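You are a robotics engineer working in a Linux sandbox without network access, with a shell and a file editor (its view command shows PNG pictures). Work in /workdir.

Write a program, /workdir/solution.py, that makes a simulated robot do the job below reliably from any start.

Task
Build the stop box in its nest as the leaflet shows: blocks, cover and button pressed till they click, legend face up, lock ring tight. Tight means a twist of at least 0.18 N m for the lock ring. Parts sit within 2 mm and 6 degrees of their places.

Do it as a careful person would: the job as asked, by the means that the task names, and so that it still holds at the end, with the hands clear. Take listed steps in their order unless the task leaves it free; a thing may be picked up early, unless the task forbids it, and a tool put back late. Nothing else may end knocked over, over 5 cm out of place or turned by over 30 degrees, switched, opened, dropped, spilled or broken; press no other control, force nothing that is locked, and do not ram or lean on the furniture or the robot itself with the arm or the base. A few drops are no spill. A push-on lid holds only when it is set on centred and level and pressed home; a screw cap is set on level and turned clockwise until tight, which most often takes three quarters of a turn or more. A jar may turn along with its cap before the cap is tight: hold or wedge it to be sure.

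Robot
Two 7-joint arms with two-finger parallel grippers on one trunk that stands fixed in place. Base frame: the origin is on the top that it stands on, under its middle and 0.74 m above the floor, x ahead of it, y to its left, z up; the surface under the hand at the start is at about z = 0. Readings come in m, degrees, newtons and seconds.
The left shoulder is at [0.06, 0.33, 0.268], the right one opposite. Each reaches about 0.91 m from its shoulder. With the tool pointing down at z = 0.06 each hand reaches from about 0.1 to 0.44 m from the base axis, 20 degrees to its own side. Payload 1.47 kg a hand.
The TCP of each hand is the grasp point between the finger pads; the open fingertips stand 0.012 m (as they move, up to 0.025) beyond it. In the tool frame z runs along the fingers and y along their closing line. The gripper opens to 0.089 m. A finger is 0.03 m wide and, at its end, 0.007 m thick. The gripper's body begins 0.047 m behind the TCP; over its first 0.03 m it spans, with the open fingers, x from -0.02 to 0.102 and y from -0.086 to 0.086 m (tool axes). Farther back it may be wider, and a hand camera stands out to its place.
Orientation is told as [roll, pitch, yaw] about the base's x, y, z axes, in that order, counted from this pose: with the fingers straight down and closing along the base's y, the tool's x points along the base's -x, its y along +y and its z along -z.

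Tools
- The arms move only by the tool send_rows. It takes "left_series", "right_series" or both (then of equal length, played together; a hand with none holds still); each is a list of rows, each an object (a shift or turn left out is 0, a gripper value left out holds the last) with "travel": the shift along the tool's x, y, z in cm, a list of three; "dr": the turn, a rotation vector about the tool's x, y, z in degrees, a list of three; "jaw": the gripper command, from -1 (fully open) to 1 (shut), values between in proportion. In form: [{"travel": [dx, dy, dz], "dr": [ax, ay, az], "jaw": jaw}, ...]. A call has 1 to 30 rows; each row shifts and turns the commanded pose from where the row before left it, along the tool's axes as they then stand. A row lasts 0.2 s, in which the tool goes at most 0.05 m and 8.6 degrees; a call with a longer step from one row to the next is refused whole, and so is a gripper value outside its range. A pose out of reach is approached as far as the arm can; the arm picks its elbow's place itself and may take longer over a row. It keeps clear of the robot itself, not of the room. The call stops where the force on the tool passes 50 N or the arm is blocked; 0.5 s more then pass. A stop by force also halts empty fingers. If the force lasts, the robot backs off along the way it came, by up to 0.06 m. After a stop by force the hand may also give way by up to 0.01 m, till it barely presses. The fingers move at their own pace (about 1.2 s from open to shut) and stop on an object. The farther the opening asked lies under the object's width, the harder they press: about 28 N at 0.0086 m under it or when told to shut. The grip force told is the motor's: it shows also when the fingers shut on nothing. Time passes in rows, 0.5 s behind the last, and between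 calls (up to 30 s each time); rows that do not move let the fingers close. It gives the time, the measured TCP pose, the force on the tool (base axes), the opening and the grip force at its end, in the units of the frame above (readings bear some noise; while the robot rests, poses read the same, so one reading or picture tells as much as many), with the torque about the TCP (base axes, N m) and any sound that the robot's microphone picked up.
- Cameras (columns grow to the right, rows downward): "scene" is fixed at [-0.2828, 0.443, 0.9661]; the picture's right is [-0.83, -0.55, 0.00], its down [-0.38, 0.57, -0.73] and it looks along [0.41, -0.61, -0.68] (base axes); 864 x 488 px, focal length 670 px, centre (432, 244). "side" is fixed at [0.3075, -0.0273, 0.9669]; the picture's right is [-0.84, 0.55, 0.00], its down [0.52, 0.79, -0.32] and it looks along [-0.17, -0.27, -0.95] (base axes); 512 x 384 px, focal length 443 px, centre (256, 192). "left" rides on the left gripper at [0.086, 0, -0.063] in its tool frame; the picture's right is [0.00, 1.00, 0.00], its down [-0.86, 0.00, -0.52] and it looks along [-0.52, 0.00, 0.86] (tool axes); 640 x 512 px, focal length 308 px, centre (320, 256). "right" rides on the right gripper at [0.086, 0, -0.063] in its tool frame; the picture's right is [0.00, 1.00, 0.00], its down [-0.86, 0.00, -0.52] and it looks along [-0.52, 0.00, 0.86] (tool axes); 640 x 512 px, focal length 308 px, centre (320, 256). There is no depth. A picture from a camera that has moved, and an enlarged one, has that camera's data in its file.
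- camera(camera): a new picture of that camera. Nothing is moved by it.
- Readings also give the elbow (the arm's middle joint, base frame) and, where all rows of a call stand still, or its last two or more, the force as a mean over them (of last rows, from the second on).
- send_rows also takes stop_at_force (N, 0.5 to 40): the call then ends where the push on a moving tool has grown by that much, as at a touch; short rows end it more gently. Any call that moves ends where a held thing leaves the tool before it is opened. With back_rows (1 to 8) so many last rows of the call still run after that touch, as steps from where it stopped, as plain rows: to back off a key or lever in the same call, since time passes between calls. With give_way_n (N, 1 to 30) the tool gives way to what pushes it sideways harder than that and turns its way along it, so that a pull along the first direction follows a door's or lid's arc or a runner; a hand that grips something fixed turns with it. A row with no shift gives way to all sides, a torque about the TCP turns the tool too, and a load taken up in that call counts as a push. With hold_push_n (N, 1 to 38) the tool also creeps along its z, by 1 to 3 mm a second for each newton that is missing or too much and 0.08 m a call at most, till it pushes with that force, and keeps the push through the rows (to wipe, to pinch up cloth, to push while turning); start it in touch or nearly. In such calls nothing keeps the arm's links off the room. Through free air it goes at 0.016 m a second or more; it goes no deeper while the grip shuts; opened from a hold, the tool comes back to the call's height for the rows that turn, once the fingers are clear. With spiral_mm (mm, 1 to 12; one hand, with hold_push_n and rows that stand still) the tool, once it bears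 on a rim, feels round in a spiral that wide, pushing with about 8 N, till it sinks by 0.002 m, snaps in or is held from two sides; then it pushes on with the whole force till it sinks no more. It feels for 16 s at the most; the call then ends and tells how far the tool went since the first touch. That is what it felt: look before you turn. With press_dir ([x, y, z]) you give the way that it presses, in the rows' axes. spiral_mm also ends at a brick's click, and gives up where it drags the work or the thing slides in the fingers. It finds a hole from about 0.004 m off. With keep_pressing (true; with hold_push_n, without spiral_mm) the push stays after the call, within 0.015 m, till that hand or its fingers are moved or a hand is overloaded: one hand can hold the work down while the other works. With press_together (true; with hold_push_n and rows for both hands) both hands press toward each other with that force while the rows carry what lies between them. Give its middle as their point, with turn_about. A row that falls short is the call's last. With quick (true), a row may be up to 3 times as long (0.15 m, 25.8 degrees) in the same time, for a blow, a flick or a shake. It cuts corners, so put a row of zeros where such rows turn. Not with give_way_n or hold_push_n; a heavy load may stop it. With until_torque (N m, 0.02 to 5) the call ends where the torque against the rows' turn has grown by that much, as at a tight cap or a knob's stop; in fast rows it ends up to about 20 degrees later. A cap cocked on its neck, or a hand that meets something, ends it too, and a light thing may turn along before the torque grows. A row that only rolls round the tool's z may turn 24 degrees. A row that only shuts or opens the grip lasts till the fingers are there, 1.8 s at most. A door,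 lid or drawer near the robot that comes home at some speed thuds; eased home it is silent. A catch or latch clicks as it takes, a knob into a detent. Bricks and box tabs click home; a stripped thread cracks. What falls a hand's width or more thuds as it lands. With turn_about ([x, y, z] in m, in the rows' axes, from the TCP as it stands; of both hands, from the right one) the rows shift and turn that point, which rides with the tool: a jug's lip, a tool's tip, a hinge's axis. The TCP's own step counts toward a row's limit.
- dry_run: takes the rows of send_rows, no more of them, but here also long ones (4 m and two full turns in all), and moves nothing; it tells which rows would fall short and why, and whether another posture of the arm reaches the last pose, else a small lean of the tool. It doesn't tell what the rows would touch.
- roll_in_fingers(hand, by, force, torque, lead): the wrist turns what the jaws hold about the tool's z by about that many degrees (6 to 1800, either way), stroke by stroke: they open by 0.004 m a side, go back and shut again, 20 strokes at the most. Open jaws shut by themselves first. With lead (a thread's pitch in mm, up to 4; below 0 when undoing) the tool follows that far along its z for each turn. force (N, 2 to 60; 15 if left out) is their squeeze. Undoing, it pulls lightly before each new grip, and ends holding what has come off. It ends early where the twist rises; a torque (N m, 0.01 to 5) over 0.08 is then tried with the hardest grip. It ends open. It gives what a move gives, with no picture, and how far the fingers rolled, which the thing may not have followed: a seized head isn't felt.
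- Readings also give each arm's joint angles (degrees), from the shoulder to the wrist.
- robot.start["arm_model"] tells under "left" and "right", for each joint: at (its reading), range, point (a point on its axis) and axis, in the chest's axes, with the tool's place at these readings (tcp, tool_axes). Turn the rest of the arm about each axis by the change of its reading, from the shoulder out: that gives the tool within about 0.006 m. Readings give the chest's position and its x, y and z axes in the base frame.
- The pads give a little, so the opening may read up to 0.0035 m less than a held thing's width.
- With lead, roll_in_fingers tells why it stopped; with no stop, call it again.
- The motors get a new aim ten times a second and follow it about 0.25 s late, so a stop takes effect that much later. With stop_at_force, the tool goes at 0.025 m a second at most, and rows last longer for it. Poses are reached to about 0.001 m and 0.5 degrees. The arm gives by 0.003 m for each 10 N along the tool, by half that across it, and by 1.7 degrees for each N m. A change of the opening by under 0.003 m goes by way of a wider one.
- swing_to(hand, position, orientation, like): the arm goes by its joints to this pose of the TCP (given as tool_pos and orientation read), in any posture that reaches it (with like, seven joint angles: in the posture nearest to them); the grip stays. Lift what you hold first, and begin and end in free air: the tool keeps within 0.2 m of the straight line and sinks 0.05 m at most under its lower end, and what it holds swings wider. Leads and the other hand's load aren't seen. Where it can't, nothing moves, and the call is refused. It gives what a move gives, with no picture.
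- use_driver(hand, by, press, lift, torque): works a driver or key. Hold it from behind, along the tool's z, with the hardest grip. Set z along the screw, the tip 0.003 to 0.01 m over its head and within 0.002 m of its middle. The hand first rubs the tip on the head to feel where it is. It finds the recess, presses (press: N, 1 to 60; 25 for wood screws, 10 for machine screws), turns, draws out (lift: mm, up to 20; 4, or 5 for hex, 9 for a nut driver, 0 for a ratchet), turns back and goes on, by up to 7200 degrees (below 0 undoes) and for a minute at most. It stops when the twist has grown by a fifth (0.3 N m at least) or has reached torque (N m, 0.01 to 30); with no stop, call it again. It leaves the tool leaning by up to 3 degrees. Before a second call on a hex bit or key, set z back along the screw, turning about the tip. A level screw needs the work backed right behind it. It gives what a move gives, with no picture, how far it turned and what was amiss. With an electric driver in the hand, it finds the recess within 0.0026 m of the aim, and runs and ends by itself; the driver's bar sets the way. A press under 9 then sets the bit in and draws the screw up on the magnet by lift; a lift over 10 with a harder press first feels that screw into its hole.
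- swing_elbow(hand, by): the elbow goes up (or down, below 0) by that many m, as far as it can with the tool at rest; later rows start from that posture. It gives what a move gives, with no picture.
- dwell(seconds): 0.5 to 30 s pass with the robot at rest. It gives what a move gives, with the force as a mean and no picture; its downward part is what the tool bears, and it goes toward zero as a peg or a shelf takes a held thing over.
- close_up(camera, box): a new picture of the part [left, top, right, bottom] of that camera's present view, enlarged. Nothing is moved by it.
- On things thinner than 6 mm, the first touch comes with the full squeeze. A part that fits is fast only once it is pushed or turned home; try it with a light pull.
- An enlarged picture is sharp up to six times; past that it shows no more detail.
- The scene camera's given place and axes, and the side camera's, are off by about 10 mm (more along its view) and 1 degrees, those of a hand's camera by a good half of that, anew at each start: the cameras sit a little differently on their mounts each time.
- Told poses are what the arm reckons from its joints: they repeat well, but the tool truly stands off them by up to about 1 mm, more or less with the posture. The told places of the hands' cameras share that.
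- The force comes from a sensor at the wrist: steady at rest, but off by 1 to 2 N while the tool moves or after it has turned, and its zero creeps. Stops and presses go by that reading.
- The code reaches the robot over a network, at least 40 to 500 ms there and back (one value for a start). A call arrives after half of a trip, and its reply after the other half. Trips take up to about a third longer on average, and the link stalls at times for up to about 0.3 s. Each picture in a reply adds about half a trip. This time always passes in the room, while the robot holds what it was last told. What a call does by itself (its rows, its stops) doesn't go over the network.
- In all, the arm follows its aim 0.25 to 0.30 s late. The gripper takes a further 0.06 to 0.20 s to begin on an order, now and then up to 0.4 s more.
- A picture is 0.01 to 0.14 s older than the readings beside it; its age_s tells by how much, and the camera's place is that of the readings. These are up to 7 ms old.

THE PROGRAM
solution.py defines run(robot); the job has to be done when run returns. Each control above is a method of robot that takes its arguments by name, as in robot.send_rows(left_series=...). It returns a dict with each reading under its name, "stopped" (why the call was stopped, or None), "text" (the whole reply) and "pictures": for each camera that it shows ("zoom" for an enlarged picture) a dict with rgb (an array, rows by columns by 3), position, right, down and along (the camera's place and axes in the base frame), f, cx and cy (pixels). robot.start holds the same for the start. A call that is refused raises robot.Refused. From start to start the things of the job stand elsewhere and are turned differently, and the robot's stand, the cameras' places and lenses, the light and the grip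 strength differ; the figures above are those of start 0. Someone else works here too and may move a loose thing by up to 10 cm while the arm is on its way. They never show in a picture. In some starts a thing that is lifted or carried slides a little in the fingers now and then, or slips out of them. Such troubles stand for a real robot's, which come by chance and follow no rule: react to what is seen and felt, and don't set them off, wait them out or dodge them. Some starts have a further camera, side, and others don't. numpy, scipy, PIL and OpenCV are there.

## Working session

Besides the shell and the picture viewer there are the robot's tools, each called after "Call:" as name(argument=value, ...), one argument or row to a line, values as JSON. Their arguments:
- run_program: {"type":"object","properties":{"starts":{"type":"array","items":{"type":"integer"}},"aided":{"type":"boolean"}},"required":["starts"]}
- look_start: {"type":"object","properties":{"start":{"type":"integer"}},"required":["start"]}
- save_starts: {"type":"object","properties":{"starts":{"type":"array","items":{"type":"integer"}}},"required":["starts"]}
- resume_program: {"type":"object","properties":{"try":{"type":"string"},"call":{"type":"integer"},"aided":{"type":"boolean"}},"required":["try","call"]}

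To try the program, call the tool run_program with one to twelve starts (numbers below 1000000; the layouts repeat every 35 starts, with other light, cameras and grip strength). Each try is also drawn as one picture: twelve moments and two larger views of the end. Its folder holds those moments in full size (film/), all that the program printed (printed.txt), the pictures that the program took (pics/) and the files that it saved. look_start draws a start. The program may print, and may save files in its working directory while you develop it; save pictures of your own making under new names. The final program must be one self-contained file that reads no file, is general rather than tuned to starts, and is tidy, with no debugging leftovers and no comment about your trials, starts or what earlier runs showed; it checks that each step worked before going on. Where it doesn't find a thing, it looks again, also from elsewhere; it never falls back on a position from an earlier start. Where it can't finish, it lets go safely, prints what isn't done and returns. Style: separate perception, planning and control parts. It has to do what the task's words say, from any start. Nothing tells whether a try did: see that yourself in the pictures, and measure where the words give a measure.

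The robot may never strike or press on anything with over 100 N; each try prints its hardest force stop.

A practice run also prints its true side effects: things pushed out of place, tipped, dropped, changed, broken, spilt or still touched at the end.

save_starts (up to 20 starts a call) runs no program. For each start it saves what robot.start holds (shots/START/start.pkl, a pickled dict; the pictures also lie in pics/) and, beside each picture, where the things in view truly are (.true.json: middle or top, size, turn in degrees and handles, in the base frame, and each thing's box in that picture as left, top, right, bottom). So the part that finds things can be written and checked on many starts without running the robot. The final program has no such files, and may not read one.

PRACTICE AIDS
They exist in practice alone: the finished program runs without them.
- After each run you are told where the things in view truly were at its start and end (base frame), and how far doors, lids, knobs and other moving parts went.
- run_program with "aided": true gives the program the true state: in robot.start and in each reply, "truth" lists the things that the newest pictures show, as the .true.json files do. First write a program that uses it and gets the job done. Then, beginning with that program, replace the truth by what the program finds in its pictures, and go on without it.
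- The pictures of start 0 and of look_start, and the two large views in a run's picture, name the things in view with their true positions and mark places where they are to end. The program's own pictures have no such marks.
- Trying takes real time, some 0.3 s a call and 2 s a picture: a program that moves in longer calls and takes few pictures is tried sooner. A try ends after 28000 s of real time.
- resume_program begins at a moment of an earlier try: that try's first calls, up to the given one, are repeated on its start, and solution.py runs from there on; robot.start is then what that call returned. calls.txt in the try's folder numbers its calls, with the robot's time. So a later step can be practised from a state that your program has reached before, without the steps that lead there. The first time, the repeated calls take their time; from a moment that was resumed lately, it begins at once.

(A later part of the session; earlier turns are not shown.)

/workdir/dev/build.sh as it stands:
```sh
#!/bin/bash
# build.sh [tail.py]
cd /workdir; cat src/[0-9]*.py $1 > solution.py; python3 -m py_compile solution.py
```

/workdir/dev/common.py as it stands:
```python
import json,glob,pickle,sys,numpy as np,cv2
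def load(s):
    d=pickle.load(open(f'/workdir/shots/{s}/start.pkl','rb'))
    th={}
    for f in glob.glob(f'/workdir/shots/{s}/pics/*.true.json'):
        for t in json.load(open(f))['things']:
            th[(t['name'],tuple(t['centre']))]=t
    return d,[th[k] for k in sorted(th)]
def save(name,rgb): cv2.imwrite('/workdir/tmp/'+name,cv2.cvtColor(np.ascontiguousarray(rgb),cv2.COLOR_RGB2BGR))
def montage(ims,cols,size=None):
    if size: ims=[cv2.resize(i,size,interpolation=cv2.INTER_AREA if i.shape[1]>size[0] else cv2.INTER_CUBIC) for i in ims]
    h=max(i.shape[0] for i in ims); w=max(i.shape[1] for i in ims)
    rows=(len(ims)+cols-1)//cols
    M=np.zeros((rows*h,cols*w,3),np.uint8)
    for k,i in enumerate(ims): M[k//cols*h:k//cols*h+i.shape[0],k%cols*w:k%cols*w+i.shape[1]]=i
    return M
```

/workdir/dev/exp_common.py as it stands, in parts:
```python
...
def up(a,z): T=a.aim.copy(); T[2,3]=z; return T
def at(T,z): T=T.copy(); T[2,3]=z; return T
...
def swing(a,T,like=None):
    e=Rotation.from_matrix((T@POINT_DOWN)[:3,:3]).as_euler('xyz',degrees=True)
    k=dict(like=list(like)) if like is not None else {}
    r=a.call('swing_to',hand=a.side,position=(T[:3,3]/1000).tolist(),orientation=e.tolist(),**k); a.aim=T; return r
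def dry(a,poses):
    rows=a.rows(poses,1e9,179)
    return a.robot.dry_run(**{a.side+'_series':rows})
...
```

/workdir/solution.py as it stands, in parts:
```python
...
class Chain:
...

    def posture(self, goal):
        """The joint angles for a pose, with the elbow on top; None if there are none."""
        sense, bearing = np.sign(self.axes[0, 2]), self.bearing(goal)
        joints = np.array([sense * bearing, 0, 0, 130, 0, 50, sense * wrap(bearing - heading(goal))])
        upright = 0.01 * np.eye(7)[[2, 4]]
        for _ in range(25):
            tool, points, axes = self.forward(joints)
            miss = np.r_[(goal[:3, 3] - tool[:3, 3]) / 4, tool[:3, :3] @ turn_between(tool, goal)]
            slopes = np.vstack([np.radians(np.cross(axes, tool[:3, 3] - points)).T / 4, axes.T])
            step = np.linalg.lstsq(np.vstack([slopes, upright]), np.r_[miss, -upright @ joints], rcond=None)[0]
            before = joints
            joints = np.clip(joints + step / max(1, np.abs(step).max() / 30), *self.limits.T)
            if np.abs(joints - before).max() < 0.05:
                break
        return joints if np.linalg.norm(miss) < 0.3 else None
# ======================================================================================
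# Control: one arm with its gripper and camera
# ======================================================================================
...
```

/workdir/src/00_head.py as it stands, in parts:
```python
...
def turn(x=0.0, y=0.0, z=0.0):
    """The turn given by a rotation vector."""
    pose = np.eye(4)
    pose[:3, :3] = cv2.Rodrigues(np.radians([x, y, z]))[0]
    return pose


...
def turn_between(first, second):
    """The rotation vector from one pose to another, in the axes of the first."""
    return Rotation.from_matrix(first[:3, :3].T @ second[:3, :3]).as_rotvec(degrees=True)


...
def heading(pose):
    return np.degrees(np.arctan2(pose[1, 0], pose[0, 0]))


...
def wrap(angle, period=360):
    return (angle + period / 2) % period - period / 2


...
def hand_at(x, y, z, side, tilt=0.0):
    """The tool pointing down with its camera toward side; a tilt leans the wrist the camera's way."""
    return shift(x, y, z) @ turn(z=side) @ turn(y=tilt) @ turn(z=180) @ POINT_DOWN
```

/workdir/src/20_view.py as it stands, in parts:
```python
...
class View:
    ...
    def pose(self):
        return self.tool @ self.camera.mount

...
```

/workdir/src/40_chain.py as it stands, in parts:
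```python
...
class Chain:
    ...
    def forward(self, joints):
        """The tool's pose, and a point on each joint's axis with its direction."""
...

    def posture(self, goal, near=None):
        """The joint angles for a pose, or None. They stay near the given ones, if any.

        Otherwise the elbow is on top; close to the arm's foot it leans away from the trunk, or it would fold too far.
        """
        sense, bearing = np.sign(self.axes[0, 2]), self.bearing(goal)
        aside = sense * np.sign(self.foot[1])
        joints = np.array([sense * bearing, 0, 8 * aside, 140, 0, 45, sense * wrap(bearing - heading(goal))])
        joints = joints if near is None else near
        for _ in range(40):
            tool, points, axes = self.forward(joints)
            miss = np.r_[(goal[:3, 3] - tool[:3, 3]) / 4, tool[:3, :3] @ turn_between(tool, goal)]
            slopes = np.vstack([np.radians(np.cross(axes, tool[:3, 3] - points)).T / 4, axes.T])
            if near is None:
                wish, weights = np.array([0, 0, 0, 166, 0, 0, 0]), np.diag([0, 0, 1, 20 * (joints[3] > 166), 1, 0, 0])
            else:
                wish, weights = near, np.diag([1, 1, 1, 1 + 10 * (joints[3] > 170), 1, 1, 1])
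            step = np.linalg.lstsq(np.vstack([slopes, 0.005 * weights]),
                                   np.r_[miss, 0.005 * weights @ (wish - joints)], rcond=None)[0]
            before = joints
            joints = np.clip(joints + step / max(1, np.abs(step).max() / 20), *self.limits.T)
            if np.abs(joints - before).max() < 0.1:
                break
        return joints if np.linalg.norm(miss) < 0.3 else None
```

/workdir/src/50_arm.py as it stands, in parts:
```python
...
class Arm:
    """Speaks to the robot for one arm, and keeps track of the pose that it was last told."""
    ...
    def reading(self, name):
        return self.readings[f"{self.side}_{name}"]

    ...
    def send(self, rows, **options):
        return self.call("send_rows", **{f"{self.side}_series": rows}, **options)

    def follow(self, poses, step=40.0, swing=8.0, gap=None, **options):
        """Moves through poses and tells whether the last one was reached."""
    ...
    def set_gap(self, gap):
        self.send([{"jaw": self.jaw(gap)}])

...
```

```bash
cd /workdir && ls tmp | head -80; ls runs; cat dev/e4.py dev/e7.py dev/e8.py dev/e9.py dev/e10.py
```

```text
g.png
leaf.png
o.png
o2.png
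parts.png
scenes.png
sides.png
003_start0
004_start0
005_start0
006_start0
007_start0
008_start0
009_start0
010_start0
011_start0
012_start0
013_start0
014_start0
015_start0
016_start0
017_start0
018_start0
019_start0
020_start0
021_start0
021_start14
021_start27
021_start31
022_start1
022_start10
022_start11
022_start12
022_start2
022_start3
022_start4
022_start5
022_start6
022_start7
022_start8
022_start9
023_start13
023_start15
023_start16
023_start17
023_start18
023_start19
023_start20
023_start21
023_start22
023_start23
024_start24
024_start25
024_start26
024_start28
024_start29
024_start30
024_start32
024_start33
024_start34
def settle(a,T):
    for i in range(3):
        e=T[:3,3]-a.pose[:3,3]
        if np.linalg.norm(e[:2])<.3: break
        aim=a.aim; a.send(a.rows([shift(e[0],e[1],0)@a.aim])); a.aim=aim; log(a,'settle')
def pick(a,solid,T,g,ch,name,gap,radius,hover=60):
    fly(a,shift(z=hover)@T@g,150,gap=gap)
    r=a.call('camera',camera='right')
    for t in r['truth']:
        if name in t['name'] and np.hypot(t['centre'][0]*1000-T[0,3],t['centre'][1]*1000-T[1,3])>3:
            T=T.copy(); T[:2,3]=np.array(t['centre'][:2])*1000; print('moved',T[:3,3]); fly(a,shift(z=hover)@T@g,100)
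    T=see(a,solid,T,ch,name,radius)
    a.follow([shift(z=20)@T@g,T@g],step=10); log(a,'at')
    a.set_gap(0); log(a,'shut')
    G=inverse(a.pose)@T
    a.follow([shift(z=50)@a.aim],step=15); log(a,'lift')
    v=a.look(moved(a.pose@G,solid.middle),radius); keep(v,name+'_held')
    f=lambda x:shift(*x)@G
    x,sh=fit_edges([Sight(v,solid,lambda x:inverse(a.mount)@f(x),ch)],[2,.5,1],[2,1.2,.7,.4]); print('inhand',x,sh)
    return f(x)
def run(robot):
    resumed(robot); a,l=setup(robot)
    base=B@shift(-1.05,-.97)
    G=shift(-.4,0.1,31.8)@POINT_DOWN
    goal=base@shift(0,0,30)@turn(z=180); T=goal@inverse(G); print('goal',T[:3,3])
    fly(a,shift(z=40)@T,150); keep(a.look(moved(goal,(0,0,20)),70),'cover_above')
    a.follow([shift(z=12)@T],step=10); log(a,'above'); settle(a,shift(z=12)@T)
    a.follow([shift(z=-2)@T],step=2,stop_at_force=4); log(a,'touch')
    for f in (6,10,15,20,30):
        r=a.send([{}]*4,hold_push_n=f); a.aim=a.pose; log(a,'push%d'%f)
        if 'snap' in r['text']: break
    r=a.send([{}]*4,hold_push_n=3); a.aim=a.pose; log(a,'ease')
    a.set_gap(88); log(a,'open')
    a.follow([shift(z=70)@a.aim],step=15); log(a,'lift')
    truth(a.call('camera',camera='right'))
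    C=see(a,COVER,goal,HUE,'cover_on',55)
    # legend
    T=shift(308,-60,16)@turn(z=90)
    G=pick(a,LEGEND,T,shift(0,0,-2+1+fingertip(58))@POINT_DOWN,HUE,'legend',80,42)
    goal=C@shift(0,0,32); T=goal@inverse(G); print('goal',T[:3,3])
    fly(a,shift(z=40)@T,150); keep(a.look(moved(goal,(0,0,25)),50),'legend_above')
    a.follow([shift(z=20)@T],step=10); log(a,'above'); settle(a,shift(z=20)@T); keep(a.look(moved(goal,(0,0,15)),40),'legend_above2')
    a.follow([shift(z=-2)@T],step=2,stop_at_force=3); log(a,'touch')
    a.set_gap(70); log(a,'open')
    a.follow([shift(z=70)@a.aim],step=15); log(a,'lift')
    truth(a.call('camera',camera='right')); keep(a.look(moved(goal,(0,0,5)),45),'legend_on')
    # ring
    T=shift(346,-152,0)@turn(z=120)
    G=pick(a,RING,T,shift(0,0,2.5+1+fingertip(32))@POINT_DOWN,BRIGHTNESS,'ring',55,25)
    goal=C@shift(0,0,35); T=goal@inverse(G); print('goal',T[:3,3])
    fly(a,shift(z=35)@T,150); keep(a.look(moved(goal,(0,0,25)),35),'ring_above')
    a.follow([shift(z=16)@T],step=10); log(a,'above'); settle(a,shift(z=16)@T); keep(a.look(moved(goal,(0,0,15)),35),'ring_above2')
    a.follow([shift(z=-2)@T],step=2,stop_at_force=3); log(a,'touch')
    keep(a.look(moved(goal,(0,0,12)),35),'ring_touch'); truth(a.call('camera',camera='right'))
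    a.send([{}]*4,hold_push_n=4); a.aim=a.pose; log(a,'push')
def run(robot):
    resumed(robot); a,l=setup(robot)
    T=down(283.5,-366.1,106+25,90)
    fly(a,shift(z=8)@T,160,gap=0)
    a.follow([shift(z=-4)@T],step=1,stop_at_force=1.5); log(a,'touch'); brief(a)
    for f in (3,6,10,15,20,30):
        r=a.send([{}]*4,hold_push_n=f); a.aim=a.pose; log(a,'push%d'%f); brief(a)
    a.follow([shift(z=50)@a.aim]); log(a,'lift'); brief(a)
    # light pull on the button
    T=down(283.5,-366.1,78+33,90)
    fly(a,T,160,gap=60); a.set_gap(0); log(a,'shut'); brief(a)
    for i in range(6):
        a.follow([shift(z=1)@a.aim]); log(a,'pull'); brief(a)
    a.follow([shift(z=-6)@a.aim],step=1,stop_at_force=3); log(a,'down'); brief(a)
def slog(a,tag):
    r=a.readings; extra=[l[:70] for l in r['text'].split('\n') if l.startswith(('heard','stopped'))]
    print(tag,'t',r['t'],a.pose[:3,3],'F',a.force,'T',a.reading('torque'),'gap %.1f'%a.gap,extra)
def br(a):
    r=a.call('camera',camera=a.side)
    print('        ',[(t['name'].split()[-1],[round(c*1000,1) for c in t['centre']],t['tilt'],[round(c*1000,1) for c in t['foot_top_z']]) for t in r['truth'] if any(k in t['name'] for k in('base','box cover','button'))])
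def run(robot):
    resumed(robot); a,l=setup(robot); slog(a,'start'); br(a)
    for dx,dy in ((283.0,-365.7),(282.4,-365.2),(283.0,-365.0),(282.4,-366)):
        T=down(dx,dy,126,90); a.follow([T]); settle(a,T)
        ok=a.follow([at(a.aim,116)],step=2,stop_at_force=3); slog(a,'down %s'%ok); br(a)
        if ok: break
    a.set_gap(50); slog(a,'open'); br(a)
    a.follow([at(a.aim,145)],step=15); a.set_gap(0); br(a)
    a.follow([at(a.aim,137)],step=15)
    for f in (2,3,3,3,4,4):
        a.follow([at(a.aim,122)],step=1,stop_at_force=f); slog(a,'press%d'%f); br(a)
        if 'snap' in a.readings['text']: break
    a.follow([at(a.aim,150)],step=15); slog(a,'lift'); br(a)
    T=down(283,-365.7,78+33,90); a.set_gap(60); a.follow([T],step=15); a.set_gap(0); slog(a,'shut'); br(a)
    a.follow([shift(z=4)@a.aim],step=1); slog(a,'pull'); br(a)
    a.follow([shift(z=-4)@a.aim],step=1); slog(a,'back'); br(a)
    for i in range(10):
        a.follow([shift(x=.6)@a.aim]); slog(a,'side'); br(a)
        if 'pop' in a.readings['text']: break
    a.follow([T]); slog(a,'back'); br(a)
    for h in (1.5,3,6,10,16,25):
        a.follow([shift(z=h)@T],step=3); slog(a,'up %g'%h); br(a)
        a.follow([shift(z=-4)@T],step=2,stop_at_force=8); slog(a,'down'); br(a)
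        if 'snap' in a.readings['text']: break
    a.set_gap(60); slog(a,'open'); br(a)
    a.follow([at(a.aim,170)],step=15)
def run(robot):
    resumed(robot); a,l=setup(robot); slog(a,'start'); br(a)
    a.set_gap(60); a.swing(down(283.2,-365.6,130,90),a.chain.posture(down(283.2,-365.6,130,90)))
    T=down(283.2,-365.6,111,90); a.follow([T],step=10); a.set_gap(0); slog(a,'shut')
    for h in (2,4,7,10,14,20,30):
        a.follow([shift(z=h)@T],step=3); slog(a,'up %g'%h); br(a)
        a.follow([shift(z=-4)@T],step=2,stop_at_force=8); slog(a,'down'); br(a)
        if 'snap' in a.readings['text']: break
        r=a.send([{}]*4,hold_push_n=10); a.aim=a.pose; slog(a,'push'); br(a)
        if 'snap' in a.readings['text']: break
        r=a.send([{}]*4,hold_push_n=1); a.aim=a.pose
    a.follow([shift(z=6)@T],step=3); slog(a,'pull'); br(a)
    a.follow([shift(z=-4)@T],step=2,stop_at_force=4); slog(a,'down'); br(a)
    a.set_gap(60); slog(a,'open'); br(a)
    a.follow([at(a.aim,170)],step=15)
def snapped(a): return 'snap' in a.readings['text']
def run(robot):
    resumed(robot); a,l=setup(robot); slog(a,'start'); br(a)
    a.set_gap(60); a.follow([at(a.aim,140)]); a.set_gap(62)
    T=down(283.3,-365.7,125,135); a.swing(T,a.chain.posture(T))
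    a.follow([at(T,90)],step=15); done=False
    for f in (2,4,6,10,15):
        a.follow([at(T,74)],step=2,stop_at_force=f); slog(a,'press%d'%f); br(a)
        if snapped(a): done=True; break
    a.follow([at(T,125)],step=15); br(a)
    T=down(283.3,-365.7,125,90); a.set_gap(88); a.swing(T,a.chain.posture(T))
    T=at(T,62); a.follow([T],step=15); a.set_gap(0); slog(a,'shut'); br(a)
    for h in (0,3,8,20,45,70):
        if done: break
        a.follow([shift(z=h)@T],step=6); slog(a,'up %g'%h); br(a)
        a.follow([shift(z=-4)@T],step=3,stop_at_force=4); slog(a,'down'); br(a)
        if snapped(a): break
        r=a.send([{}]*4,hold_push_n=8); a.aim=a.pose; slog(a,'push'); br(a)
        if snapped(a): break
        r=a.send([{}]*4,hold_push_n=1); a.aim=a.pose
    a.follow([shift(z=6)@T],step=3); slog(a,'pull'); br(a)
    a.follow([shift(z=-4)@T],step=2,stop_at_force=4); slog(a,'down'); br(a)
    a.set_gap(88); slog(a,'open'); br(a)
    a.follow([at(a.aim,170)],step=15)
```

```bash
cd /workdir && cat dev/e2.py dev/e3.py dev/e6.py; cd dev; python3 lay.py; cat ../runs/016_start0/printed.txt | cut -c1-260 | head -60
```

```text
def run(robot):
    resumed(robot); a,l=setup(robot)
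    T=shift(198,-572,0)@turn(z=65)
    g=shift(0,0,14+fingertip(68))@POINT_DOWN
    T=see(a,COVER,T,HUE,'cover',55)
    a.follow([shift(z=50)@T@g,T@g],step=10); log(a,'at')
    a.set_gap(0); log(a,'shut')
    G=inverse(a.pose)@T
    a.follow([shift(z=80)@a.aim],step=15); log(a,'lift')
    G=inhand(a,COVER,G,HUE,'cover_held',55)
    print(G)
    fly(a,down(300,-250,250,90),250)
    a.follow([shift(300,-150,280)@turn(x=80)@turn(z=90)@POINT_DOWN]); log(a,'tilt')
    l.follow([shift(250,60,330)@turn(x=-70)@POINT_DOWN]); log(l,'left')
    keep(l.look(),'under_full')
    keep(l.look(moved(a.pose@G,(0,0,10)),60),'under')
    l.follow([down(400,250,340,0)])
    a.follow([down(300,-250,250,90)]); log(a,'back')
def run(robot):
    a,l=setup(robot)
    l.follow([up(l,340),down(400,250,340,0)])
    go(a,down(284,-366,200,90),250)
    r=a.call('swing_elbow',hand='right',by=.3); log(a,'elbow'); print(a.reading('elbow'))
    swing(a,down(284,-366,200,90),[-9,-20,0,160,0,40,81]); log(a,'swing');print(a.reading('elbow'))
    a.follow([down(284,-366,200,180),down(284,-366,200,270)]); log(a,'turn');print(a.reading('elbow'))
    r=a.call('swing_elbow',hand='right',by=.3); log(a,'elbow'); print(a.reading('elbow'))
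    a.follow([down(284,-366,200,180),down(284,-366,200,90)]); log(a,'turn');print(a.reading('elbow'))
    swing(a,down(284,-366,200,270),[-9,-20,0,160,0,40,-99]); log(a,'swing');print(a.reading('elbow'))
    a.send([{}]*5); log(a,'wait')
    swing(a,down(284,-330,200,180),[0,-20,0,160,0,40,0]); log(a,'swing');print(a.reading('elbow'))
    a.follow([down(284,-330,130,180)]); log(a,'down')
    r=dry(a,[down(260,-330,40,180)]); print(r)
    for rad in (200,180,160,140,120,104):
      for z in (25,50):
        for yaw in (180,100):
          for tilt in (0,15,30,45):
            T=shift(60+rad,-330,z)@turn(y=tilt)@turn(z=yaw)@POINT_DOWN
            r=dry(a,[shift(60+rad+20,-330,z+80)@turn(y=tilt)@turn(z=yaw)@POINT_DOWN,T])
            print(rad,z,yaw,tilt,r['text'])
            if 'every row' in r['text']: break
def run(robot):
    resumed(robot); a,l=setup(robot)
    T=shift(166,-233,0)@turn(z=42)
    tilt=20
    g=shift(0,0,16.5)@turn(y=tilt)@turn(z=180)@shift(0,0,1+fingertip(40)-10)@POINT_DOWN
    hover=T@g@shift(z=-60)
    a.follow([up(a,150)],gap=70)
    H=T@g@shift(z=-110); print(a.chain.posture(H)); print(a.swing(H,a.chain.posture(H))); log(a,'swing')
    print(dry(a,[T@g])['text'])
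    a.follow([hover]); log(a,'hover')
    T=see(a,BUTTON,T,HUE,'button',30)
    a.follow([T@g@shift(z=-20),T@g],step=10); log(a,'at')
    a.set_gap(0); log(a,'shut')
    G=inverse(a.pose)@T
    a.follow([shift(20,20,50)@a.aim],step=15); log(a,'lift'); brief(a)
    keep(a.look(moved(a.pose@G,BUTTON.middle),30),'tilted')
    S=shift(300,-220,0)@turn(z=25); P=S@inverse(G)
    H=shift(z=60)@P; a.swing(H,a.chain.posture(H)); log(a,'swing')
    a.follow([shift(z=6)@P],step=15); a.follow([shift(z=-3)@P],step=2,stop_at_force=3); log(a,'touch')
    a.set_gap(60); a.follow([shift(z=60)@a.aim]); brief(a)
    G=pick(a,BUTTON,S@turn(z=90),shift(0,0,9+1+fingertip(40))@POINT_DOWN,HUE,'button',65,30)
    goal=shift(283.5,-366.1,77)@turn(z=90); T=goal@inverse(G); print('goal',T[:3,3])
    fly(a,shift(z=35)@T,160); keep(a.look(moved(goal,(0,0,25)),35),'button_above')
    a.follow([shift(z=17)@T],step=10); log(a,'above'); settle(a,shift(z=17)@T); keep(a.look(moved(goal,(0,0,15)),35),'button_above2')
    a.follow([shift(z=-6)@T],step=2,stop_at_force=3); log(a,'touch'); brief(a)
    for f in (6,10,15,20,30):
        r=a.send([{}]*4,hold_push_n=f); a.aim=a.pose; log(a,'push%d'%f); brief(a)
        if 'snap' in r['text']: break
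    r=a.send([{}]*4,hold_push_n=3); a.aim=a.pose; log(a,'ease')
    a.set_gap(60); log(a,'open')
    a.follow([shift(z=70)@a.aim],step=15); log(a,'lift'); truth(a.call('camera',camera='right'))
    keep(a.look(moved(goal,(0,0,0)),60),'button_on')
[(2, 9, 'red contact block', 'stop box base'), (3, 25, 'green contact block', 'stop box base'), (4, 31, 'red contact block', 'stop box base'), (5, 34, 'mushroom button', 'stop box base'), (10, 15, 'cable gland', 'stop box base'), (15, 33, 'mushroom button', 'stop box base'), (17, 32, 'green contact block', 'legend plate'), (17, 32, 'legend plate', 'green contact block'), (19, 12, 'stop box cover', 'stop box base'), (21, 3, 'legend plate', 'red contact block'), (21, 3, 'red contact block', 'legend plate'), (21, 16, 'green contact block', 'stop box base'), (21, 16, 'lock ring', 'stop box base'), (21, 21, 'legend plate', 'red contact block'), (21, 21, 'red contact block', 'legend plate'), (21, 25, 'stop box cover', 'stop box base'), (22, 7, 'red contact block', 'stop box base'), (22, 12, 'red contact block', 'stop box cover'), (22, 12, 'stop box cover', 'red contact block'), (22, 13, 'stop box cover', 'stop box base'), (23, 13, 'cable gland', 'stop box base'), (23, 28, 'cable gland', 'red contact block'), (23, 28, 'red contact block', 'cable gland'), (24, 6, 'red contact block', 'stop box base')]
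[(21, 32, 'red contact block', 'leaflet'), (26, 2, 'mushroom button', 'leaflet'), (30, 20, 'mushroom button', 'leaflet'), (31, 3, 'red contact block', 'leaflet'), (31, 9, 'stop box cover', 'leaflet'), (31, 25, 'cable gland', 'leaflet'), (34, 1, 'cable gland', 'leaflet'), (36, 18, 'red contact block', 'leaflet'), (36, 23, 'red contact block', 'leaflet'), (37, 4, 'cable gland', 'leaflet'), (37, 33, 'cable gland', 'leaflet'), (38, 0, 'red contact block', 'leaflet')]
[(-0.567, -0.12, 19, 'mushroom button'), (-0.552, -0.155, 6, 'mushroom button'), (-0.537, 0.154, 1, 'stop box cover'), (-0.525, 0.006, 22, 'stop box cover'), (-0.521, -0.036, 13, 'lock ring'), (-0.518, -0.164, 13, 'mushroom button'), (-0.514, -0.057, 2, 'lock ring'), (-0.512, -0.11, 0, 'stop box cover')]
[(0.076, -0.028, 5, 'green contact block'), (0.081, -0.031, 15, 'red contact block'), (0.083, -0.135, 26, 'red contact block'), (0.083, 0.158, 18, 'green contact block'), (0.084, -0.198, 1, 'red contact block'), (0.084, 0.092, 17, 'red contact block')]
[ 42.27 -33.54  -0.03 161.7    0.07  71.84   0.22]
True
swing t 330.2 [ 197.2 -204.4  133.1] [0.1, -19.9, -137.7] err [-0.27  0.26  0.24] F [0.3 0.9 0.2] T [-0.12, 0.03, 0.02] gap 69.7 0.1 J [41.3, -33.7, 1.3, 161.7, 0.6, 71.9, -0.4] []
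every row is in reach
hover t 331.2 [ 184.8 -215.8   85.9] [0.0, -20.0, -137.9] err [0.04 0.3  0.03] F [0.6 1.  0.5] T [-0.1, 0.05, 0.01] gap 70.0 0.2 J [41.0, -30.6, 1.5, 168.7, 0.9, 62.0, -0.5] []
see button [-1.11 -1.2  -0.48] [np.float64(0.87248322147651)] drift [-0.61  0.43  0.2 ]
at t 333.6 [ 169.6 -231.7   29.4] [0.0, -20.1, -138.4] err [ 0.08 -0.2  -0.09] F [0.3 1.  0.4] T [-0.11, 0.03, 0.03] gap 69.7 0.1 J [40.5, -22.1, 1.7, 175.6, 1.0, 46.6, -0.5] []
shut t 335.2 [ 169.6 -231.8   29.5] [0.0, -20.0, -138.4] err [ 0.08 -0.3   0.01] F [0.3 0.7 0.8] T [-0.11, 0.04, 0.03] gap 39.2 27.5 J [40.4, -22.2, 1.7, 175.6, 1.0, 46.6, -0.5] []
lift t 336.6 [ 189.6 -211.4   80. ] [0.0, -20.0, -138.4] err [0.08 0.1  0.51] F [ 0.2  1.  -0.2] T [-0.12, 0.02, 0.03] gap 39.2 28.3 J [40.5, -27.8, 2.0, 168.0, 1.2, 59.8, -0.3] []
     [('plate', [0.283, -0.365, 0.064], -91.0, 0, [0.062, 0.065]), ('cover', [0.283, -0.365, 0.06], 89.0, 0, [0.029, 0.09]), ('ring', [0.283, -0.365, 0.07], -12.0, 0, [0.065, 0.075]), ('button', [0.187, -0.213, 0.065], 140.0, 0, [0.051, 0.079]), ('base', [0.28
swing t 338.6 [ 303.9 -218.4   89.7] [0.1, -20.2, -154.9] err [-0.38 -0.09  0.2 ] F [0.4 0.5 0.1] T [-0.05, 0.05, 0.01] gap 39.2 27.7 J [24.1, -8.8, 0.7, 150.0, -0.2, 59.1, -0.3] []
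touch t 342.5 [ 304.6 -217.9   29.7] [0.0, -19.9, -154.8] err [0. 0. 0.] F [0.1 0.1 0.4] T [0.01, 0.02, 0.01] gap 39.2 28.0 J [23.8, 1.4, 0.9, 152.1, -0.2, 46.4, -0.2] ["stopped in row 5 (right hand): the force on the tool changed by as much as was asked; the 
     [('plate', [0.283, -0.365, 0.064], -91.0, 0, [0.062, 0.065]), ('cover', [0.283, -0.365, 0.06], 89.0, 0, [0.029, 0.09]), ('ring', [0.283, -0.365, 0.07], -12.0, 0, [0.065, 0.075]), ('button', [0.301, -0.219, 0.014], 124.0, 0, [0.0, 0.028]), ('base', [0.283,
swing True t 348.5 [ 300.3 -220.   150.2] [0.1, -0.2, 114.9] err [0.3 0.  0.2] F [ 0.2  0.  -0.4] T [0.01, 0.03, 0.0] gap 64.8 0.1 J [22.9, -37.1, 1.6, 162.7, 1.4, 54.5, 88.5] []
down t 349.4 [ 300.1 -220.5   93.1] [0.2, -0.2, 115.0] err [ 0.1  -0.5   0.28] F [-0.1 -0.2 -0.3] T [0.04, -0.01, 0.0] gap 64.8 0.0 J [22.5, -28.2, 2.2, 167.8, 2.0, 40.6, 88.0] []
see button [ 0.45 -2.11 -0.13] [np.float64(0.9928571428571429)] drift [-0.58  0.78 -0.26]
at t 351.6 [ 302.1 -218.9   32.7] [0.2, -0.3, 115.0] err [ 0.38 -0.19 -0.12] F [-0.3 -0.2 -0.4] T [0.04, -0.04, 0.0] gap 64.8 0.0 J [22.1, -12.7, 2.9, 169.9, 2.3, 23.0, 87.8] []
shut t 353.6 [ 301.9 -218.6   33.4] [0.1, 0.1, 115.0] err [0.18 0.11 0.58] F [-0.2 -0.2  0.3] T [0.04, 0.01, 0.0] gap 39.2 26.7 J [21.9, -13.0, 3.4, 170.0, 1.6, 23.1, 88.7] []
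lift t 354.9 [ 301.9 -218.6   83.7] [0.0, 0.2, 115.0] err [0.18 0.11 0.88] F [-0.6 -0.2 -0.3] T [0.03, -0.08, 0.01] gap 39.2 27.6 J [21.9, -25.8, 3.4, 168.2, 2.2, 37.6, 88.3] []
inhand [-0.6  -0.07 -0.62] [np.float64(0.9747899159663865)]
goal [ 283.64 -366.68  109.78]
swing True t 357.5 [ 284.2 -366.7  160.5] [0.0, 0.1, 90.1] err [ 0.56 -0.02  0.5 ] F [-0.1 -0.2 -0.6] T [0.05, 0.0, 0.0] gap 39.2 27.7 J [-8.7, -49.2, -0.4, 167.1, -0.5, 62.1, 81.1] []
down t 358.3 [ 283.9 -366.9  145.1] [0.0, 0.1, 90.2] err [ 0.26 -0.22  0.32] F [-0.1 -0.6 -0.3] T [0.11, -0.02, 0.0] gap 39.2 27.4 J [-8.8, -47.8, -0.5, 169.1, -0.5, 58.7, 81.0] []
above t 359.3 [ 283.8 -366.4  127.7] [0.1, 0.1, 90.3] err [0.16 0.28 0.92] F [ 0.  -0.7 -0.5] T [0.12, 0.01, 0.01] gap 39.2 27.5 J [-8.8, -45.6, -0.4, 171.2, -0.5, 54.5, 80.9] []
settle t 360.1 [ 283.8 -366.4  127.4] [0.1, 0.1, 90.3] err [0.16 0.28 0.62] F [ 0.  -0.7 -0.3] T [0.11, 0.01, 0.01] gap 39.2 27.2 J [-8.8, -45.6, -0.4, 171.2, -0.5, 54.4, 80.9] []
settle t 360.9 [ 282.9 -367.1  127.2] [0.0, 0.1, 90.2] err [-0.74 -0.42  0.42] F [-0.2 -0.3 -0.3] T [0.06, -0.03, 0.01] gap 39.2 27.4 J [-8.9, -45.8, -0.5, 171.3, -0.5, 54.6, 80.8] []
settle t 361.7 [ 283.8 -366.4  127. ] [0.1, 0.1, 90.3] err [0.16 0.28 0.22] F [ 0.  -0.5 -0.5] T [0.09, 0.01, -0.01] gap 39.2 27.4 J [-8.8, -45.5, -0.4, 171.2, -0.5, 54.4, 80.9] []
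touch t 363.3 [ 284.  -366.5  122.5] [0.1, 0.1, 90.3] err [0. 0. 0.] F [-0.8  0.5  0.7] T [0.03, -0.01, 0.0] gap 39.2 27.1 J [-8.9, -44.7, -0.3, 171.7, -0.4, 53.1, 80.9] ["stopped in row 5 (right hand): the force on the tool changed by as much as was asked; th
     [('plate', [0.283, -0.365, 0.064], -91.0, 0, [0.062, 0.065]), ('cover', [0.283, -0.365, 0.06], 89.0, 0, [0.029, 0.09]), ('ring', [0.283, -0.365, 0.07], -12.0, 0, [0.065, 0.075]), ('button', [0.284, -0.366, 0.103], 99.0, 0, [0.089, 0.117]), ('base', [0.283
push6 t 364.8 [ 284.2 -366.1  121.8] [0.2, 0.0, 90.3] err [0. 0. 0.] F [-3.2  1.4  6. ] T [0.1, 0.11, 0.01] gap 39.2 27.4 J [-8.8, -44.5, -0.4, 171.6, -0.3, 53.0, 80.8] []
     [('plate', [0.284, -0.365, 0.064], -91.0, 0, [0.062, 0.065]), ('cover', [0.283, -0.365, 0.06], 90.0, 0, [0.029, 0.09]), ('ring', [0.283, -0.365, 0.07], -12.0, 0, [0.065, 0.075]), ('button', [0.284, -0.366, 0.102], 99.0, 0, [0.088, 0.116]), ('base', [0.283
push10 t 366.4 [ 284.1 -366.8  117.1] [0.2, 0.0, 90.3] err [0. 0. 0.] F [-1.   0.9 -1. ] T [0.03, -0.01, 0.01] gap 39.2 27.1 J [-8.9, -43.8, -0.4, 172.1, -0.4, 51.8, 80.8] []
     [('plate', [0.284, -0.366, 0.064], -90.0, 0, [0.062, 0.066]), ('cover', [0.284, -0.366, 0.06], 90.0, 0, [0.029, 0.091]), ('ring', [0.284, -0.366, 0.07], -11.0, 0, [0.065, 0.076]), ('button', [0.284, -0.366, 0.098], 99.0, 0, [0.084, 0.112]), ('base', [0.28
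push15 t 367.9 [ 284.2 -365.9  111.3] [0.2, 0.0, 90.3] err [0. 0. 0.] F [-5.9  4.1 12.9] T [0.08, 0.25, -0.02] gap 39.2 26.8 J [-8.9, -42.7, -0.2, 172.7, -0.3, 50.3, 80.8] ['heard: snap, pop']
     [('plate', [0.284, -0.366, 0.063], -90.0, 0, [0.062, 0.065]), ('cover', [0.284, -0.366, 0.059], 90.0, 0, [0.029, 0.09]), ('ring', [0.284, -0.366, 0.07], -11.0, 0, [0.065, 0.075]), ('button', [0.284, -0.366, 0.092], 99.0, 0, [0.078, 0.106]), ('base', [0.28
ease t 369.3 [ 284.  -365.8  111.4] [0.2, 0.1, 90.2] err [0. 0. 0.] F [-1.5  0.6  0.6] T [0.04, 0.02, -0.01] gap 39.2 27.3 J [-8.9, -42.9, -0.2, 172.7, -0.3, 50.3, 80.9] []
open t 370.5 [ 284.7 -366.9  110.3] [0.2, 0.1, 90.3] err [ 0.7 -1.1 -1.1] F [-0.2  0.  -0.3] T [0.02, -0.02, 0.0] gap 59.9 0.0 J [-9.1, -42.5, -0.2, 172.7, -0.4, 49.9, 80.7] []
lift t 372.1 [ 283.9 -366.7  181.1] [0.1, 0.1, 90.2] err [-0.1 -0.9 -0.3] F [-0.1  0.1 -0.1] T [0.0, -0.01, 0.0] gap 59.9 0.0 J [-9.3, -50.8, 0.1, 164.3, 0.0, 66.5, 80.6] []
    cable gland [0.283, -0.41, 0.025] -90.0 2 [0.014, 0.036]
    legend plate [0.284, -0.366, 0.063] -91.0 0 [0.062, 0.065]
    stop box cover [0.284, -0.366, 0.06] 90.0 0 [0.029, 0.09]
    lock ring [0.284, -0.366, 0.07] -11.0 0 [0.065, 0.075]
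    mushroom button [0.284, -0.366, 0.092] 99.0 0 [0.078, 0.106]
    stop box base [0.283, -0.365, 0.021] -90.0 0 [0.006, 0.036]
```

View /workdir/tmp/leaf.png

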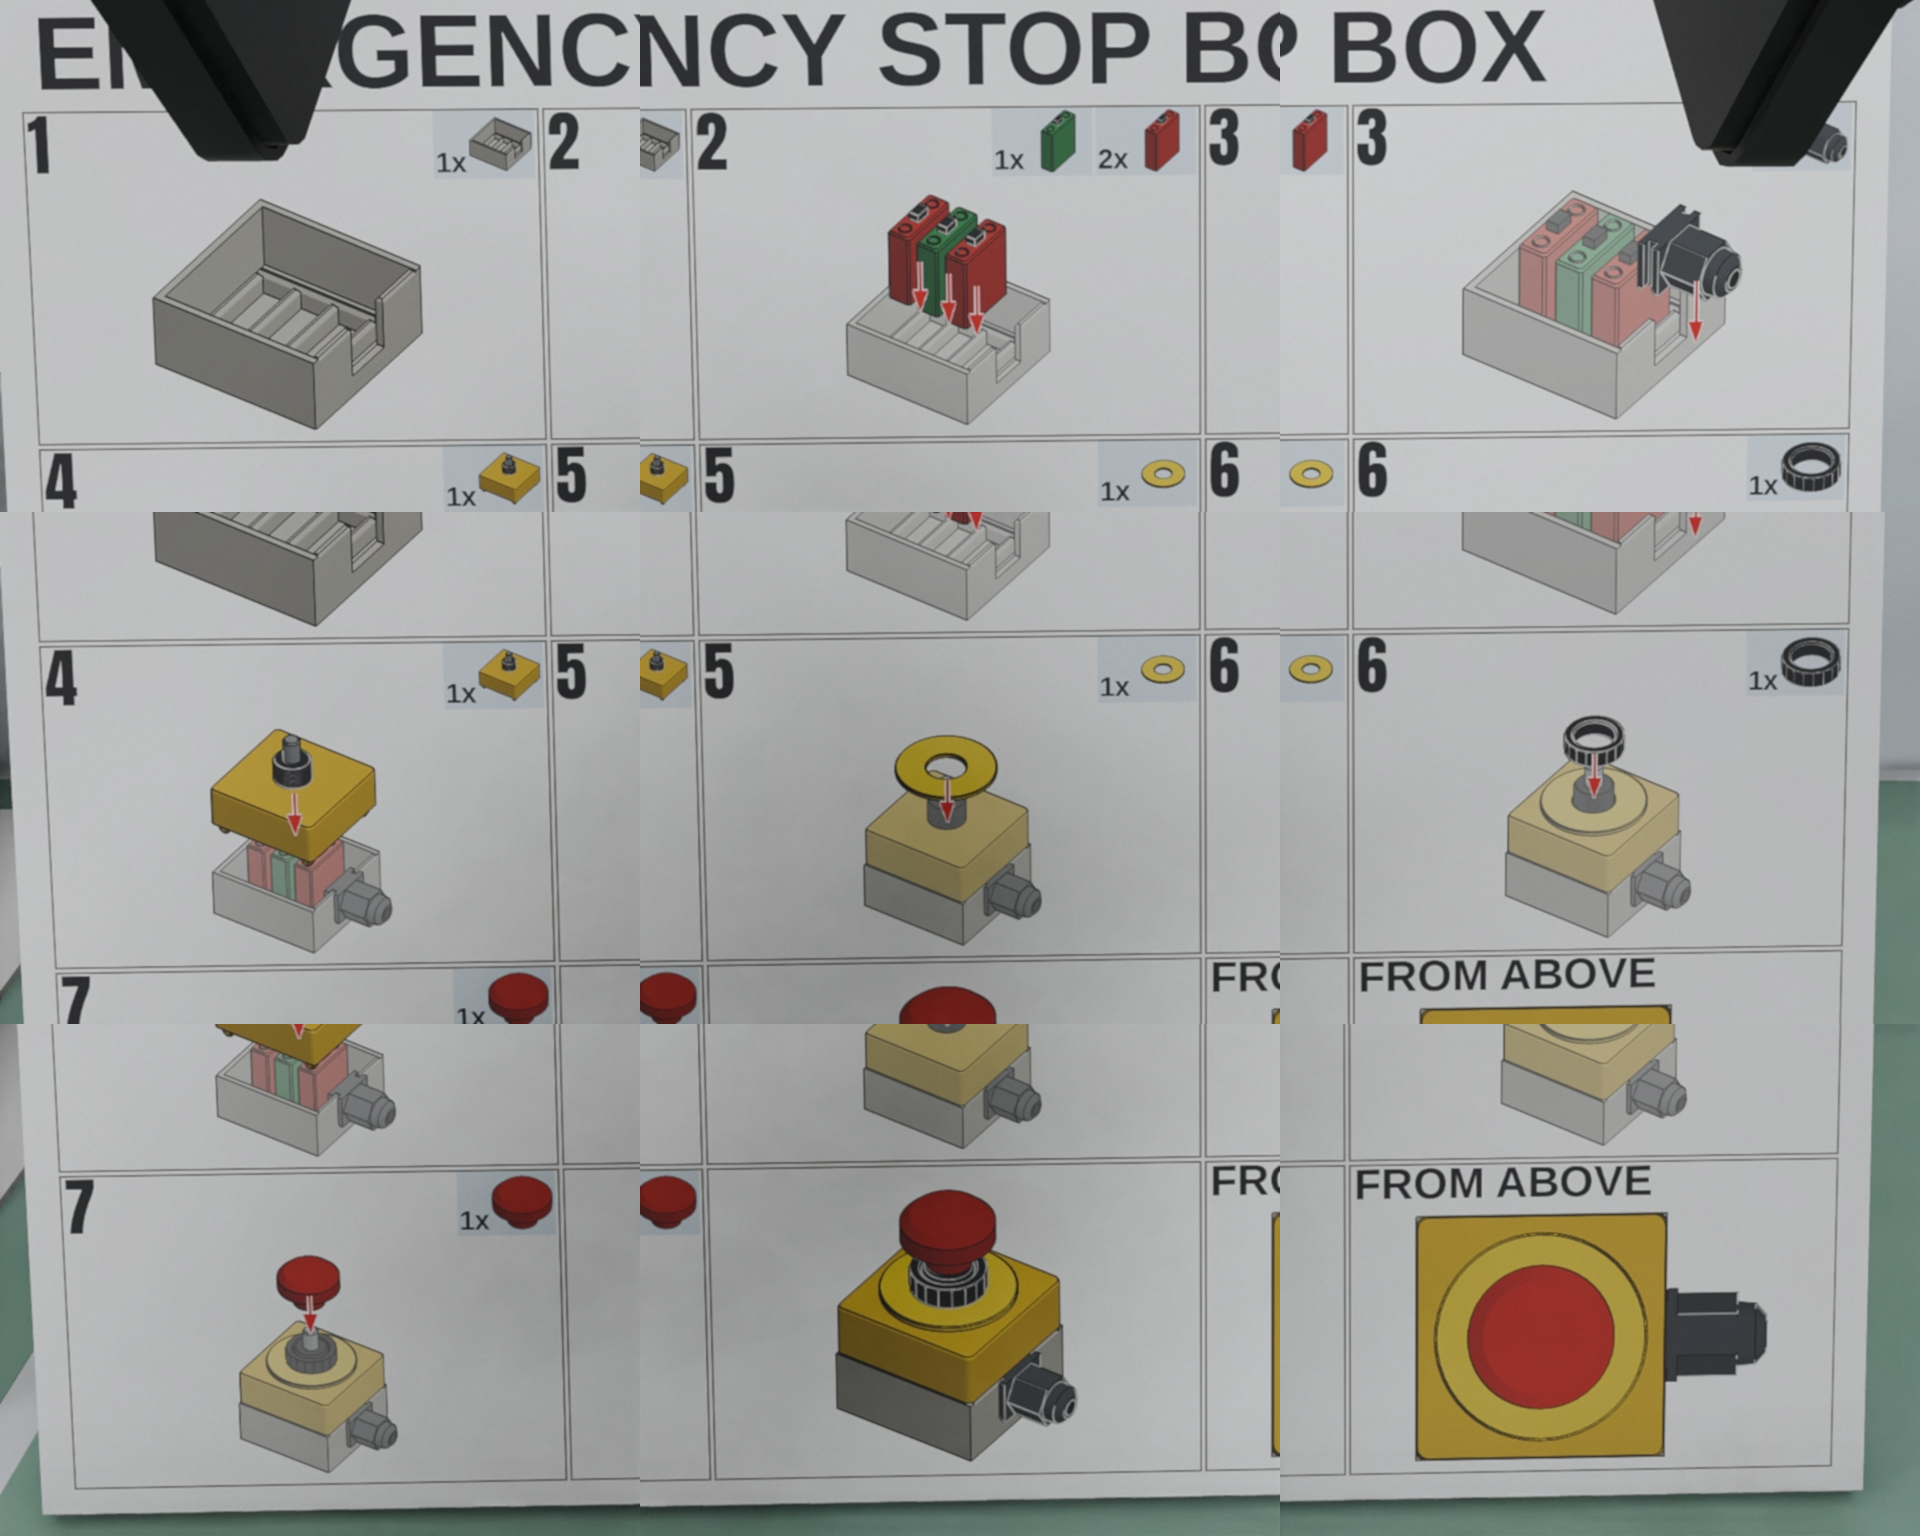

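```bash
cd /workdir && python3 - <<'E'
s=open('src/40_chain.py').read()
i=s.index('    def posture(')
s=s[:i]+'''    def posture(self, goal):
        """The joint angles for a pose, with the elbow on top, or None."""
        sense, bearing = np.sign(self.axes[0, 2]), self.bearing(goal)
        joints = np.array([sense * bearing, 0, 0, 130, 0, 50, sense * wrap(bearing - heading(goal))])
        upright = 0.01 * np.diag([0, 0, 1, 0, 1, 0, 0])
        for _ in range(25):
            tool, points, axes = self.forward(joints)
            miss = np.r_[(goal[:3, 3] - tool[:3, 3]) / 4, tool[:3, :3] @ turn_between(tool, goal)]
            slopes = np.vstack([np.radians(np.cross(axes, tool[:3, 3] - points)).T / 4, axes.T])
            step = np.linalg.lstsq(np.vstack([slopes, upright]), np.r_[miss, -upright @ joints], rcond=None)[0]
            before, joints = joints, np.clip(joints + step / max(1, np.abs(step).max() / 30), *self.limits.T)
            if np.abs(joints - before).max() < 0.05:
                break
        return joints if np.linalg.norm(miss) < 0.3 else None


'''
open('src/40_chain.py','w').write(s)
E
cat > dev/e12.py <<'E'
def lg(a,tag,T):
    r=a.readings
    print(tag,'t',r['t'],'err',a.pose[:3,3]-T[:3,3],turn_between(T,a.pose),'F',a.force,'J',a.reading('joint angles'),(r['stopped'] or '')[:80])
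def run(robot):
    rd=dict(robot.start); a=Arm(robot,'right',rd); l=Arm(robot,'left',rd)
    for h in (l,a): h.follow([up(h,380)])
    H=hand_at(290,523,380,40+np.clip(l.reading('joint angles')[6],-170,170)); l.swing(H,l.chain.posture(H))
    a.set_gap(48)
    def visit(x,y,h,zs,top=150):
        H=hand_at(x,y,top,h); q=a.chain.posture(H); print('visit',x,y,h,q)
        if q is None or not a.swing(H,q): print('no swing'); return
        for z in zs:
            T=hand_at(x,y,z,h); t=dry(a,[T])['text']
            if 'every row' not in t: print(t); break
            a.follow([T],step=10); lg(a,'z%d'%z,T)
        a.follow([H],step=20); lg(a,'up',H)
    H=hand_at(260,-365,300,0); a.swing(H,a.chain.posture(H))
    visit(233,-349,-90,(120,100,90,80,72,66))
    visit(233,-381,90,(120,100,90,80,72,66))
    visit(233,-365,0,(120,100,90,80,72,66))
    visit(233,-419,90,(100,80,60,50,44))
    visit(233,-419,-90,(100,80,60,50,44))
    for h in (-50,40,-140): visit(179,-472,h,(100,80,60,40,28))
    T=hand_at(233,-365,150,95); a.swing(T,a.chain.posture(T)); T=at(T,95); a.follow([T],step=10); lg(a,'ring',T)
    for k in range(2):
        for s in (1,-1):
            for j in range(3):
                a.send([{'dr':[0,0,24*s]}]*3); T=T@turn(z=72*s); lg(a,'roll',T)
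E
dev/build.sh "dev/exp_common.py dev/e12.py"
cd dev; python3 - <<'E'
from common import *
import collections
print(collections.Counter((t['name'],t.get('tilt')) for s in range(35) for t in load(s)[1]))
E
```

```text
Counter({('red contact block', 0): 70, ('leaflet', 0): 54, ('cable gland', 0): 35, ('green contact block', 0): 35, ('legend plate', 0): 35, ('lock ring', 0): 35, ('mushroom button', 0): 35, ('stop box cover', 0): 35, ('stop box base', 0): 33, ('worn brake disc', 0): 27, ('joint cover', 0): 24, ('safety goggles', 1): 22, ('top tool cabinet drawer', None): 7, ('second tool cabinet drawer', None): 3})
```

Call:
run_program(
  starts=[5],
)

```text
start 5: the program ran to its end; ended at 133 s after 109 calls; force stops 0; side effects: none; picture: runs/025_start5/film.png
truly, at the start (base frame, m): cable gland middle [0.149, -0.158, 0.01], turned 84.0 degrees; legend plate middle [0.258, -0.06, 0.018], turned -90.0 degrees; stop box cover middle [0.287, -0.208, 0.031], turned 162.0 degrees; lock ring middle [0.362, -0.427, 0.005], turned -18.0 degrees; mushroom button middle [0.194, -0.246, 0.014], turned 24.0 degrees; red contact block middle [0.261, -0.485, 0.022], turned 172.0 degrees; green contact block middle [0.23, 0.016, 0.022], turned -24.0 degrees; red contact block middle [0.324, -0.117, 0.022], turned 179.0 degrees; leaflet middle [0.529, -0.33, 0.133], turned -91.0 degrees; stop box base middle [0.233, -0.365, 0.021], turned -90.0 degrees; worn brake disc middle [0.183, 0.09, 0.008], turned -80.0 degrees; leaflet middle [0.522, 0.295, 0.133], turned -90.0 degrees
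truly, at the end (base frame, m): cable gland middle [0.149, -0.158, 0.01], turned 84.0 degrees; legend plate middle [0.258, -0.06, 0.018], turned -90.0 degrees; stop box cover middle [0.287, -0.208, 0.031], turned 162.0 degrees; lock ring middle [0.362, -0.427, 0.005], turned -18.0 degrees; mushroom button middle [0.194, -0.246, 0.014], turned 24.0 degrees; red contact block middle [0.261, -0.485, 0.022], turned 172.0 degrees; green contact block middle [0.23, 0.016, 0.022], turned -24.0 degrees; red contact block middle [0.324, -0.117, 0.022], turned 179.0 degrees; stop box base middle [0.233, -0.365, 0.021], turned -90.0 degrees; leaflet middle [0.529, -0.33, 0.133], turned -91.0 degrees; joint cover middle [0.223, 0.225, 0.083], turned -90.0 degrees; leaflet middle [0.522, 0.295, 0.133], turned -90.0 degrees
-7.3, -61.2, -74.4, 179.9, -74.3, 61.3, -47.4] 
up t 94.8 err [-0.1  0.5  0.1] [-0.1 -0.   0.1] F [ 0.1  0.8 -0.2] J [-4.9, -80.6, -42.0, 171.0, -41.4, 87.3, -50.9] 
visit 179 -472 -140 [-50.08 -63.39  -0.   174.22   0.01  69.17  89.91]
z100 t 100.6 err [ 0.   0.3 -0.3] [ 0.1  0.2 -0.1] F [ 0.3  0.4 -0.1] J [-49.9, -58.1, 0.3, 181.0, 0.0, 57.0, 90.1] 
z80 t 102.0 err [-0.4 -0.1 -0.1] [ 0.  -0.4  0. ] F [-0.3  0.3 -0.1] J [-26.1, -59.9, -38.7, 181.0, -38.7, 59.0, 114.5] 
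z60 t 103.4 err [ 0.2 -0.1 -0.3] [ 0.  -0.2  0. ] F [0.  0.2 0.3] J [-18.1, -59.8, -53.4, 180.9, -53.7, 59.2, 122.7] 
z40 t 105.2 err [ 0.2 -0.6 -0.2] [-0.  -0.2 -0.1] F [-0.2 -0.1  0. ] J [-8.9, -64.7, -70.4, 179.9, -70.2, 64.6, 130.9] 
z28 t 106.5 err [-0.1 -0.4  0. ] [ 0.  -0.1  0. ] F [-0.2  0.2  0. ] J [-7.5, -61.1, -74.5, 179.9, -74.3, 61.1, 132.3] 
up t 108.7 err [ 0.   0.6 -0.1] [ 0.1 -0.1  0. ] F [ 0.   0.1 -0.1] J [-4.9, -80.7, -42.1, 171.0, -41.4, 87.3, 129.0] 
ring t 116.2 err [-0.3  0.  -0.5] [-0.   0.1  0.3] F [-0.3  0.1  0.2] J [13.2, -68.1, -36.9, 181.0, -37.1, 67.4, -80.9] 
roll t 117.6 err [ 0.1 -0.1 -0.2] [ 0.  -0.   0.2] F [0.3 0.7 0.3] J [12.1, -67.2, -35.2, 181.0, -35.5, 66.4, -10.0] 
roll t 119.0 err [-0.1 -0.2 -0.2] [ 0.  -0.   0.4] F [0.  0.5 0.2] J [11.9, -67.3, -35.1, 181.1, -35.4, 66.4, 62.0] 
roll t 120.4 err [-0.2 -0.3 -0.4] [-0.  -0.   0.2] F [0.1 0.5 0.1] J [11.7, -67.2, -35.0, 181.1, -35.3, 66.3, 133.6] 
roll t 121.8 err [ 0.2  0.1 -0.2] [-0.1  0.1 -0.5] F [-0.2  0.8  0.1] J [23.3, -75.5, -48.3, 179.5, -48.3, 75.8, 71.4] 
roll t 123.2 err [ 0.1 -0.1 -0.6] [ 0.1 -0.  -0.2] F [-0.1  0.4  0.4] J [32.6, -86.5, -57.8, 177.8, -57.6, 87.7, 7.6] 
roll t 124.6 err [-0.2  0.2 -0.2] [ 0.2  0.1 -0.2] F [-0.1  0.7  0.2] J [40.2, -97.9, -63.1, 176.5, -63.4, 99.6, -58.2] 
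roll t 126.0 err [-0.5 -0.2 -0.2] [ 0.  -0.   0.1] F [-0.5  0.1  0.4] J [32.3, -86.5, -57.4, 177.9, -57.3, 87.6, 7.7] 
roll t 127.4 err [-0.3 -0.1  0. ] [0.1 0.1 0.1] F [-0.1  0.7  0.3] J [22.9, -76.0, -48.3, 179.6, -48.3, 76.1, 71.8] 
roll t 128.8 err [-0.3 -0.1 -0.4] [0.3 0.  0.3] F [-0.2  0.   0.3] J [12.0, -67.9, -35.3, 181.3, -35.8, 66.6, 134.3] 
roll t 130.2 err [ 0.  -0.4  0.1] [-0.2 -0.2 -0.4] F [-0.3  0.8  0.2] J [23.7, -75.4, -48.7, 179.1, -48.4, 76.2, 71.6] 
roll t 131.6 err [ 0.2 -0.1  0.2] [ 0.2  0.2 -0.1] F [-0.1  0.3  0.5] J [32.5, -87.0, -57.7, 177.9, -57.5, 87.9, 7.6] 
roll t 132.9 err [ 0.3 -0.4  0.1] [ 0.2 -0.  -0.2] F [-0.1  0.5  0.2] J [40.4, -98.0, -63.1, 176.3, -63.5, 99.7, -58.1]
```

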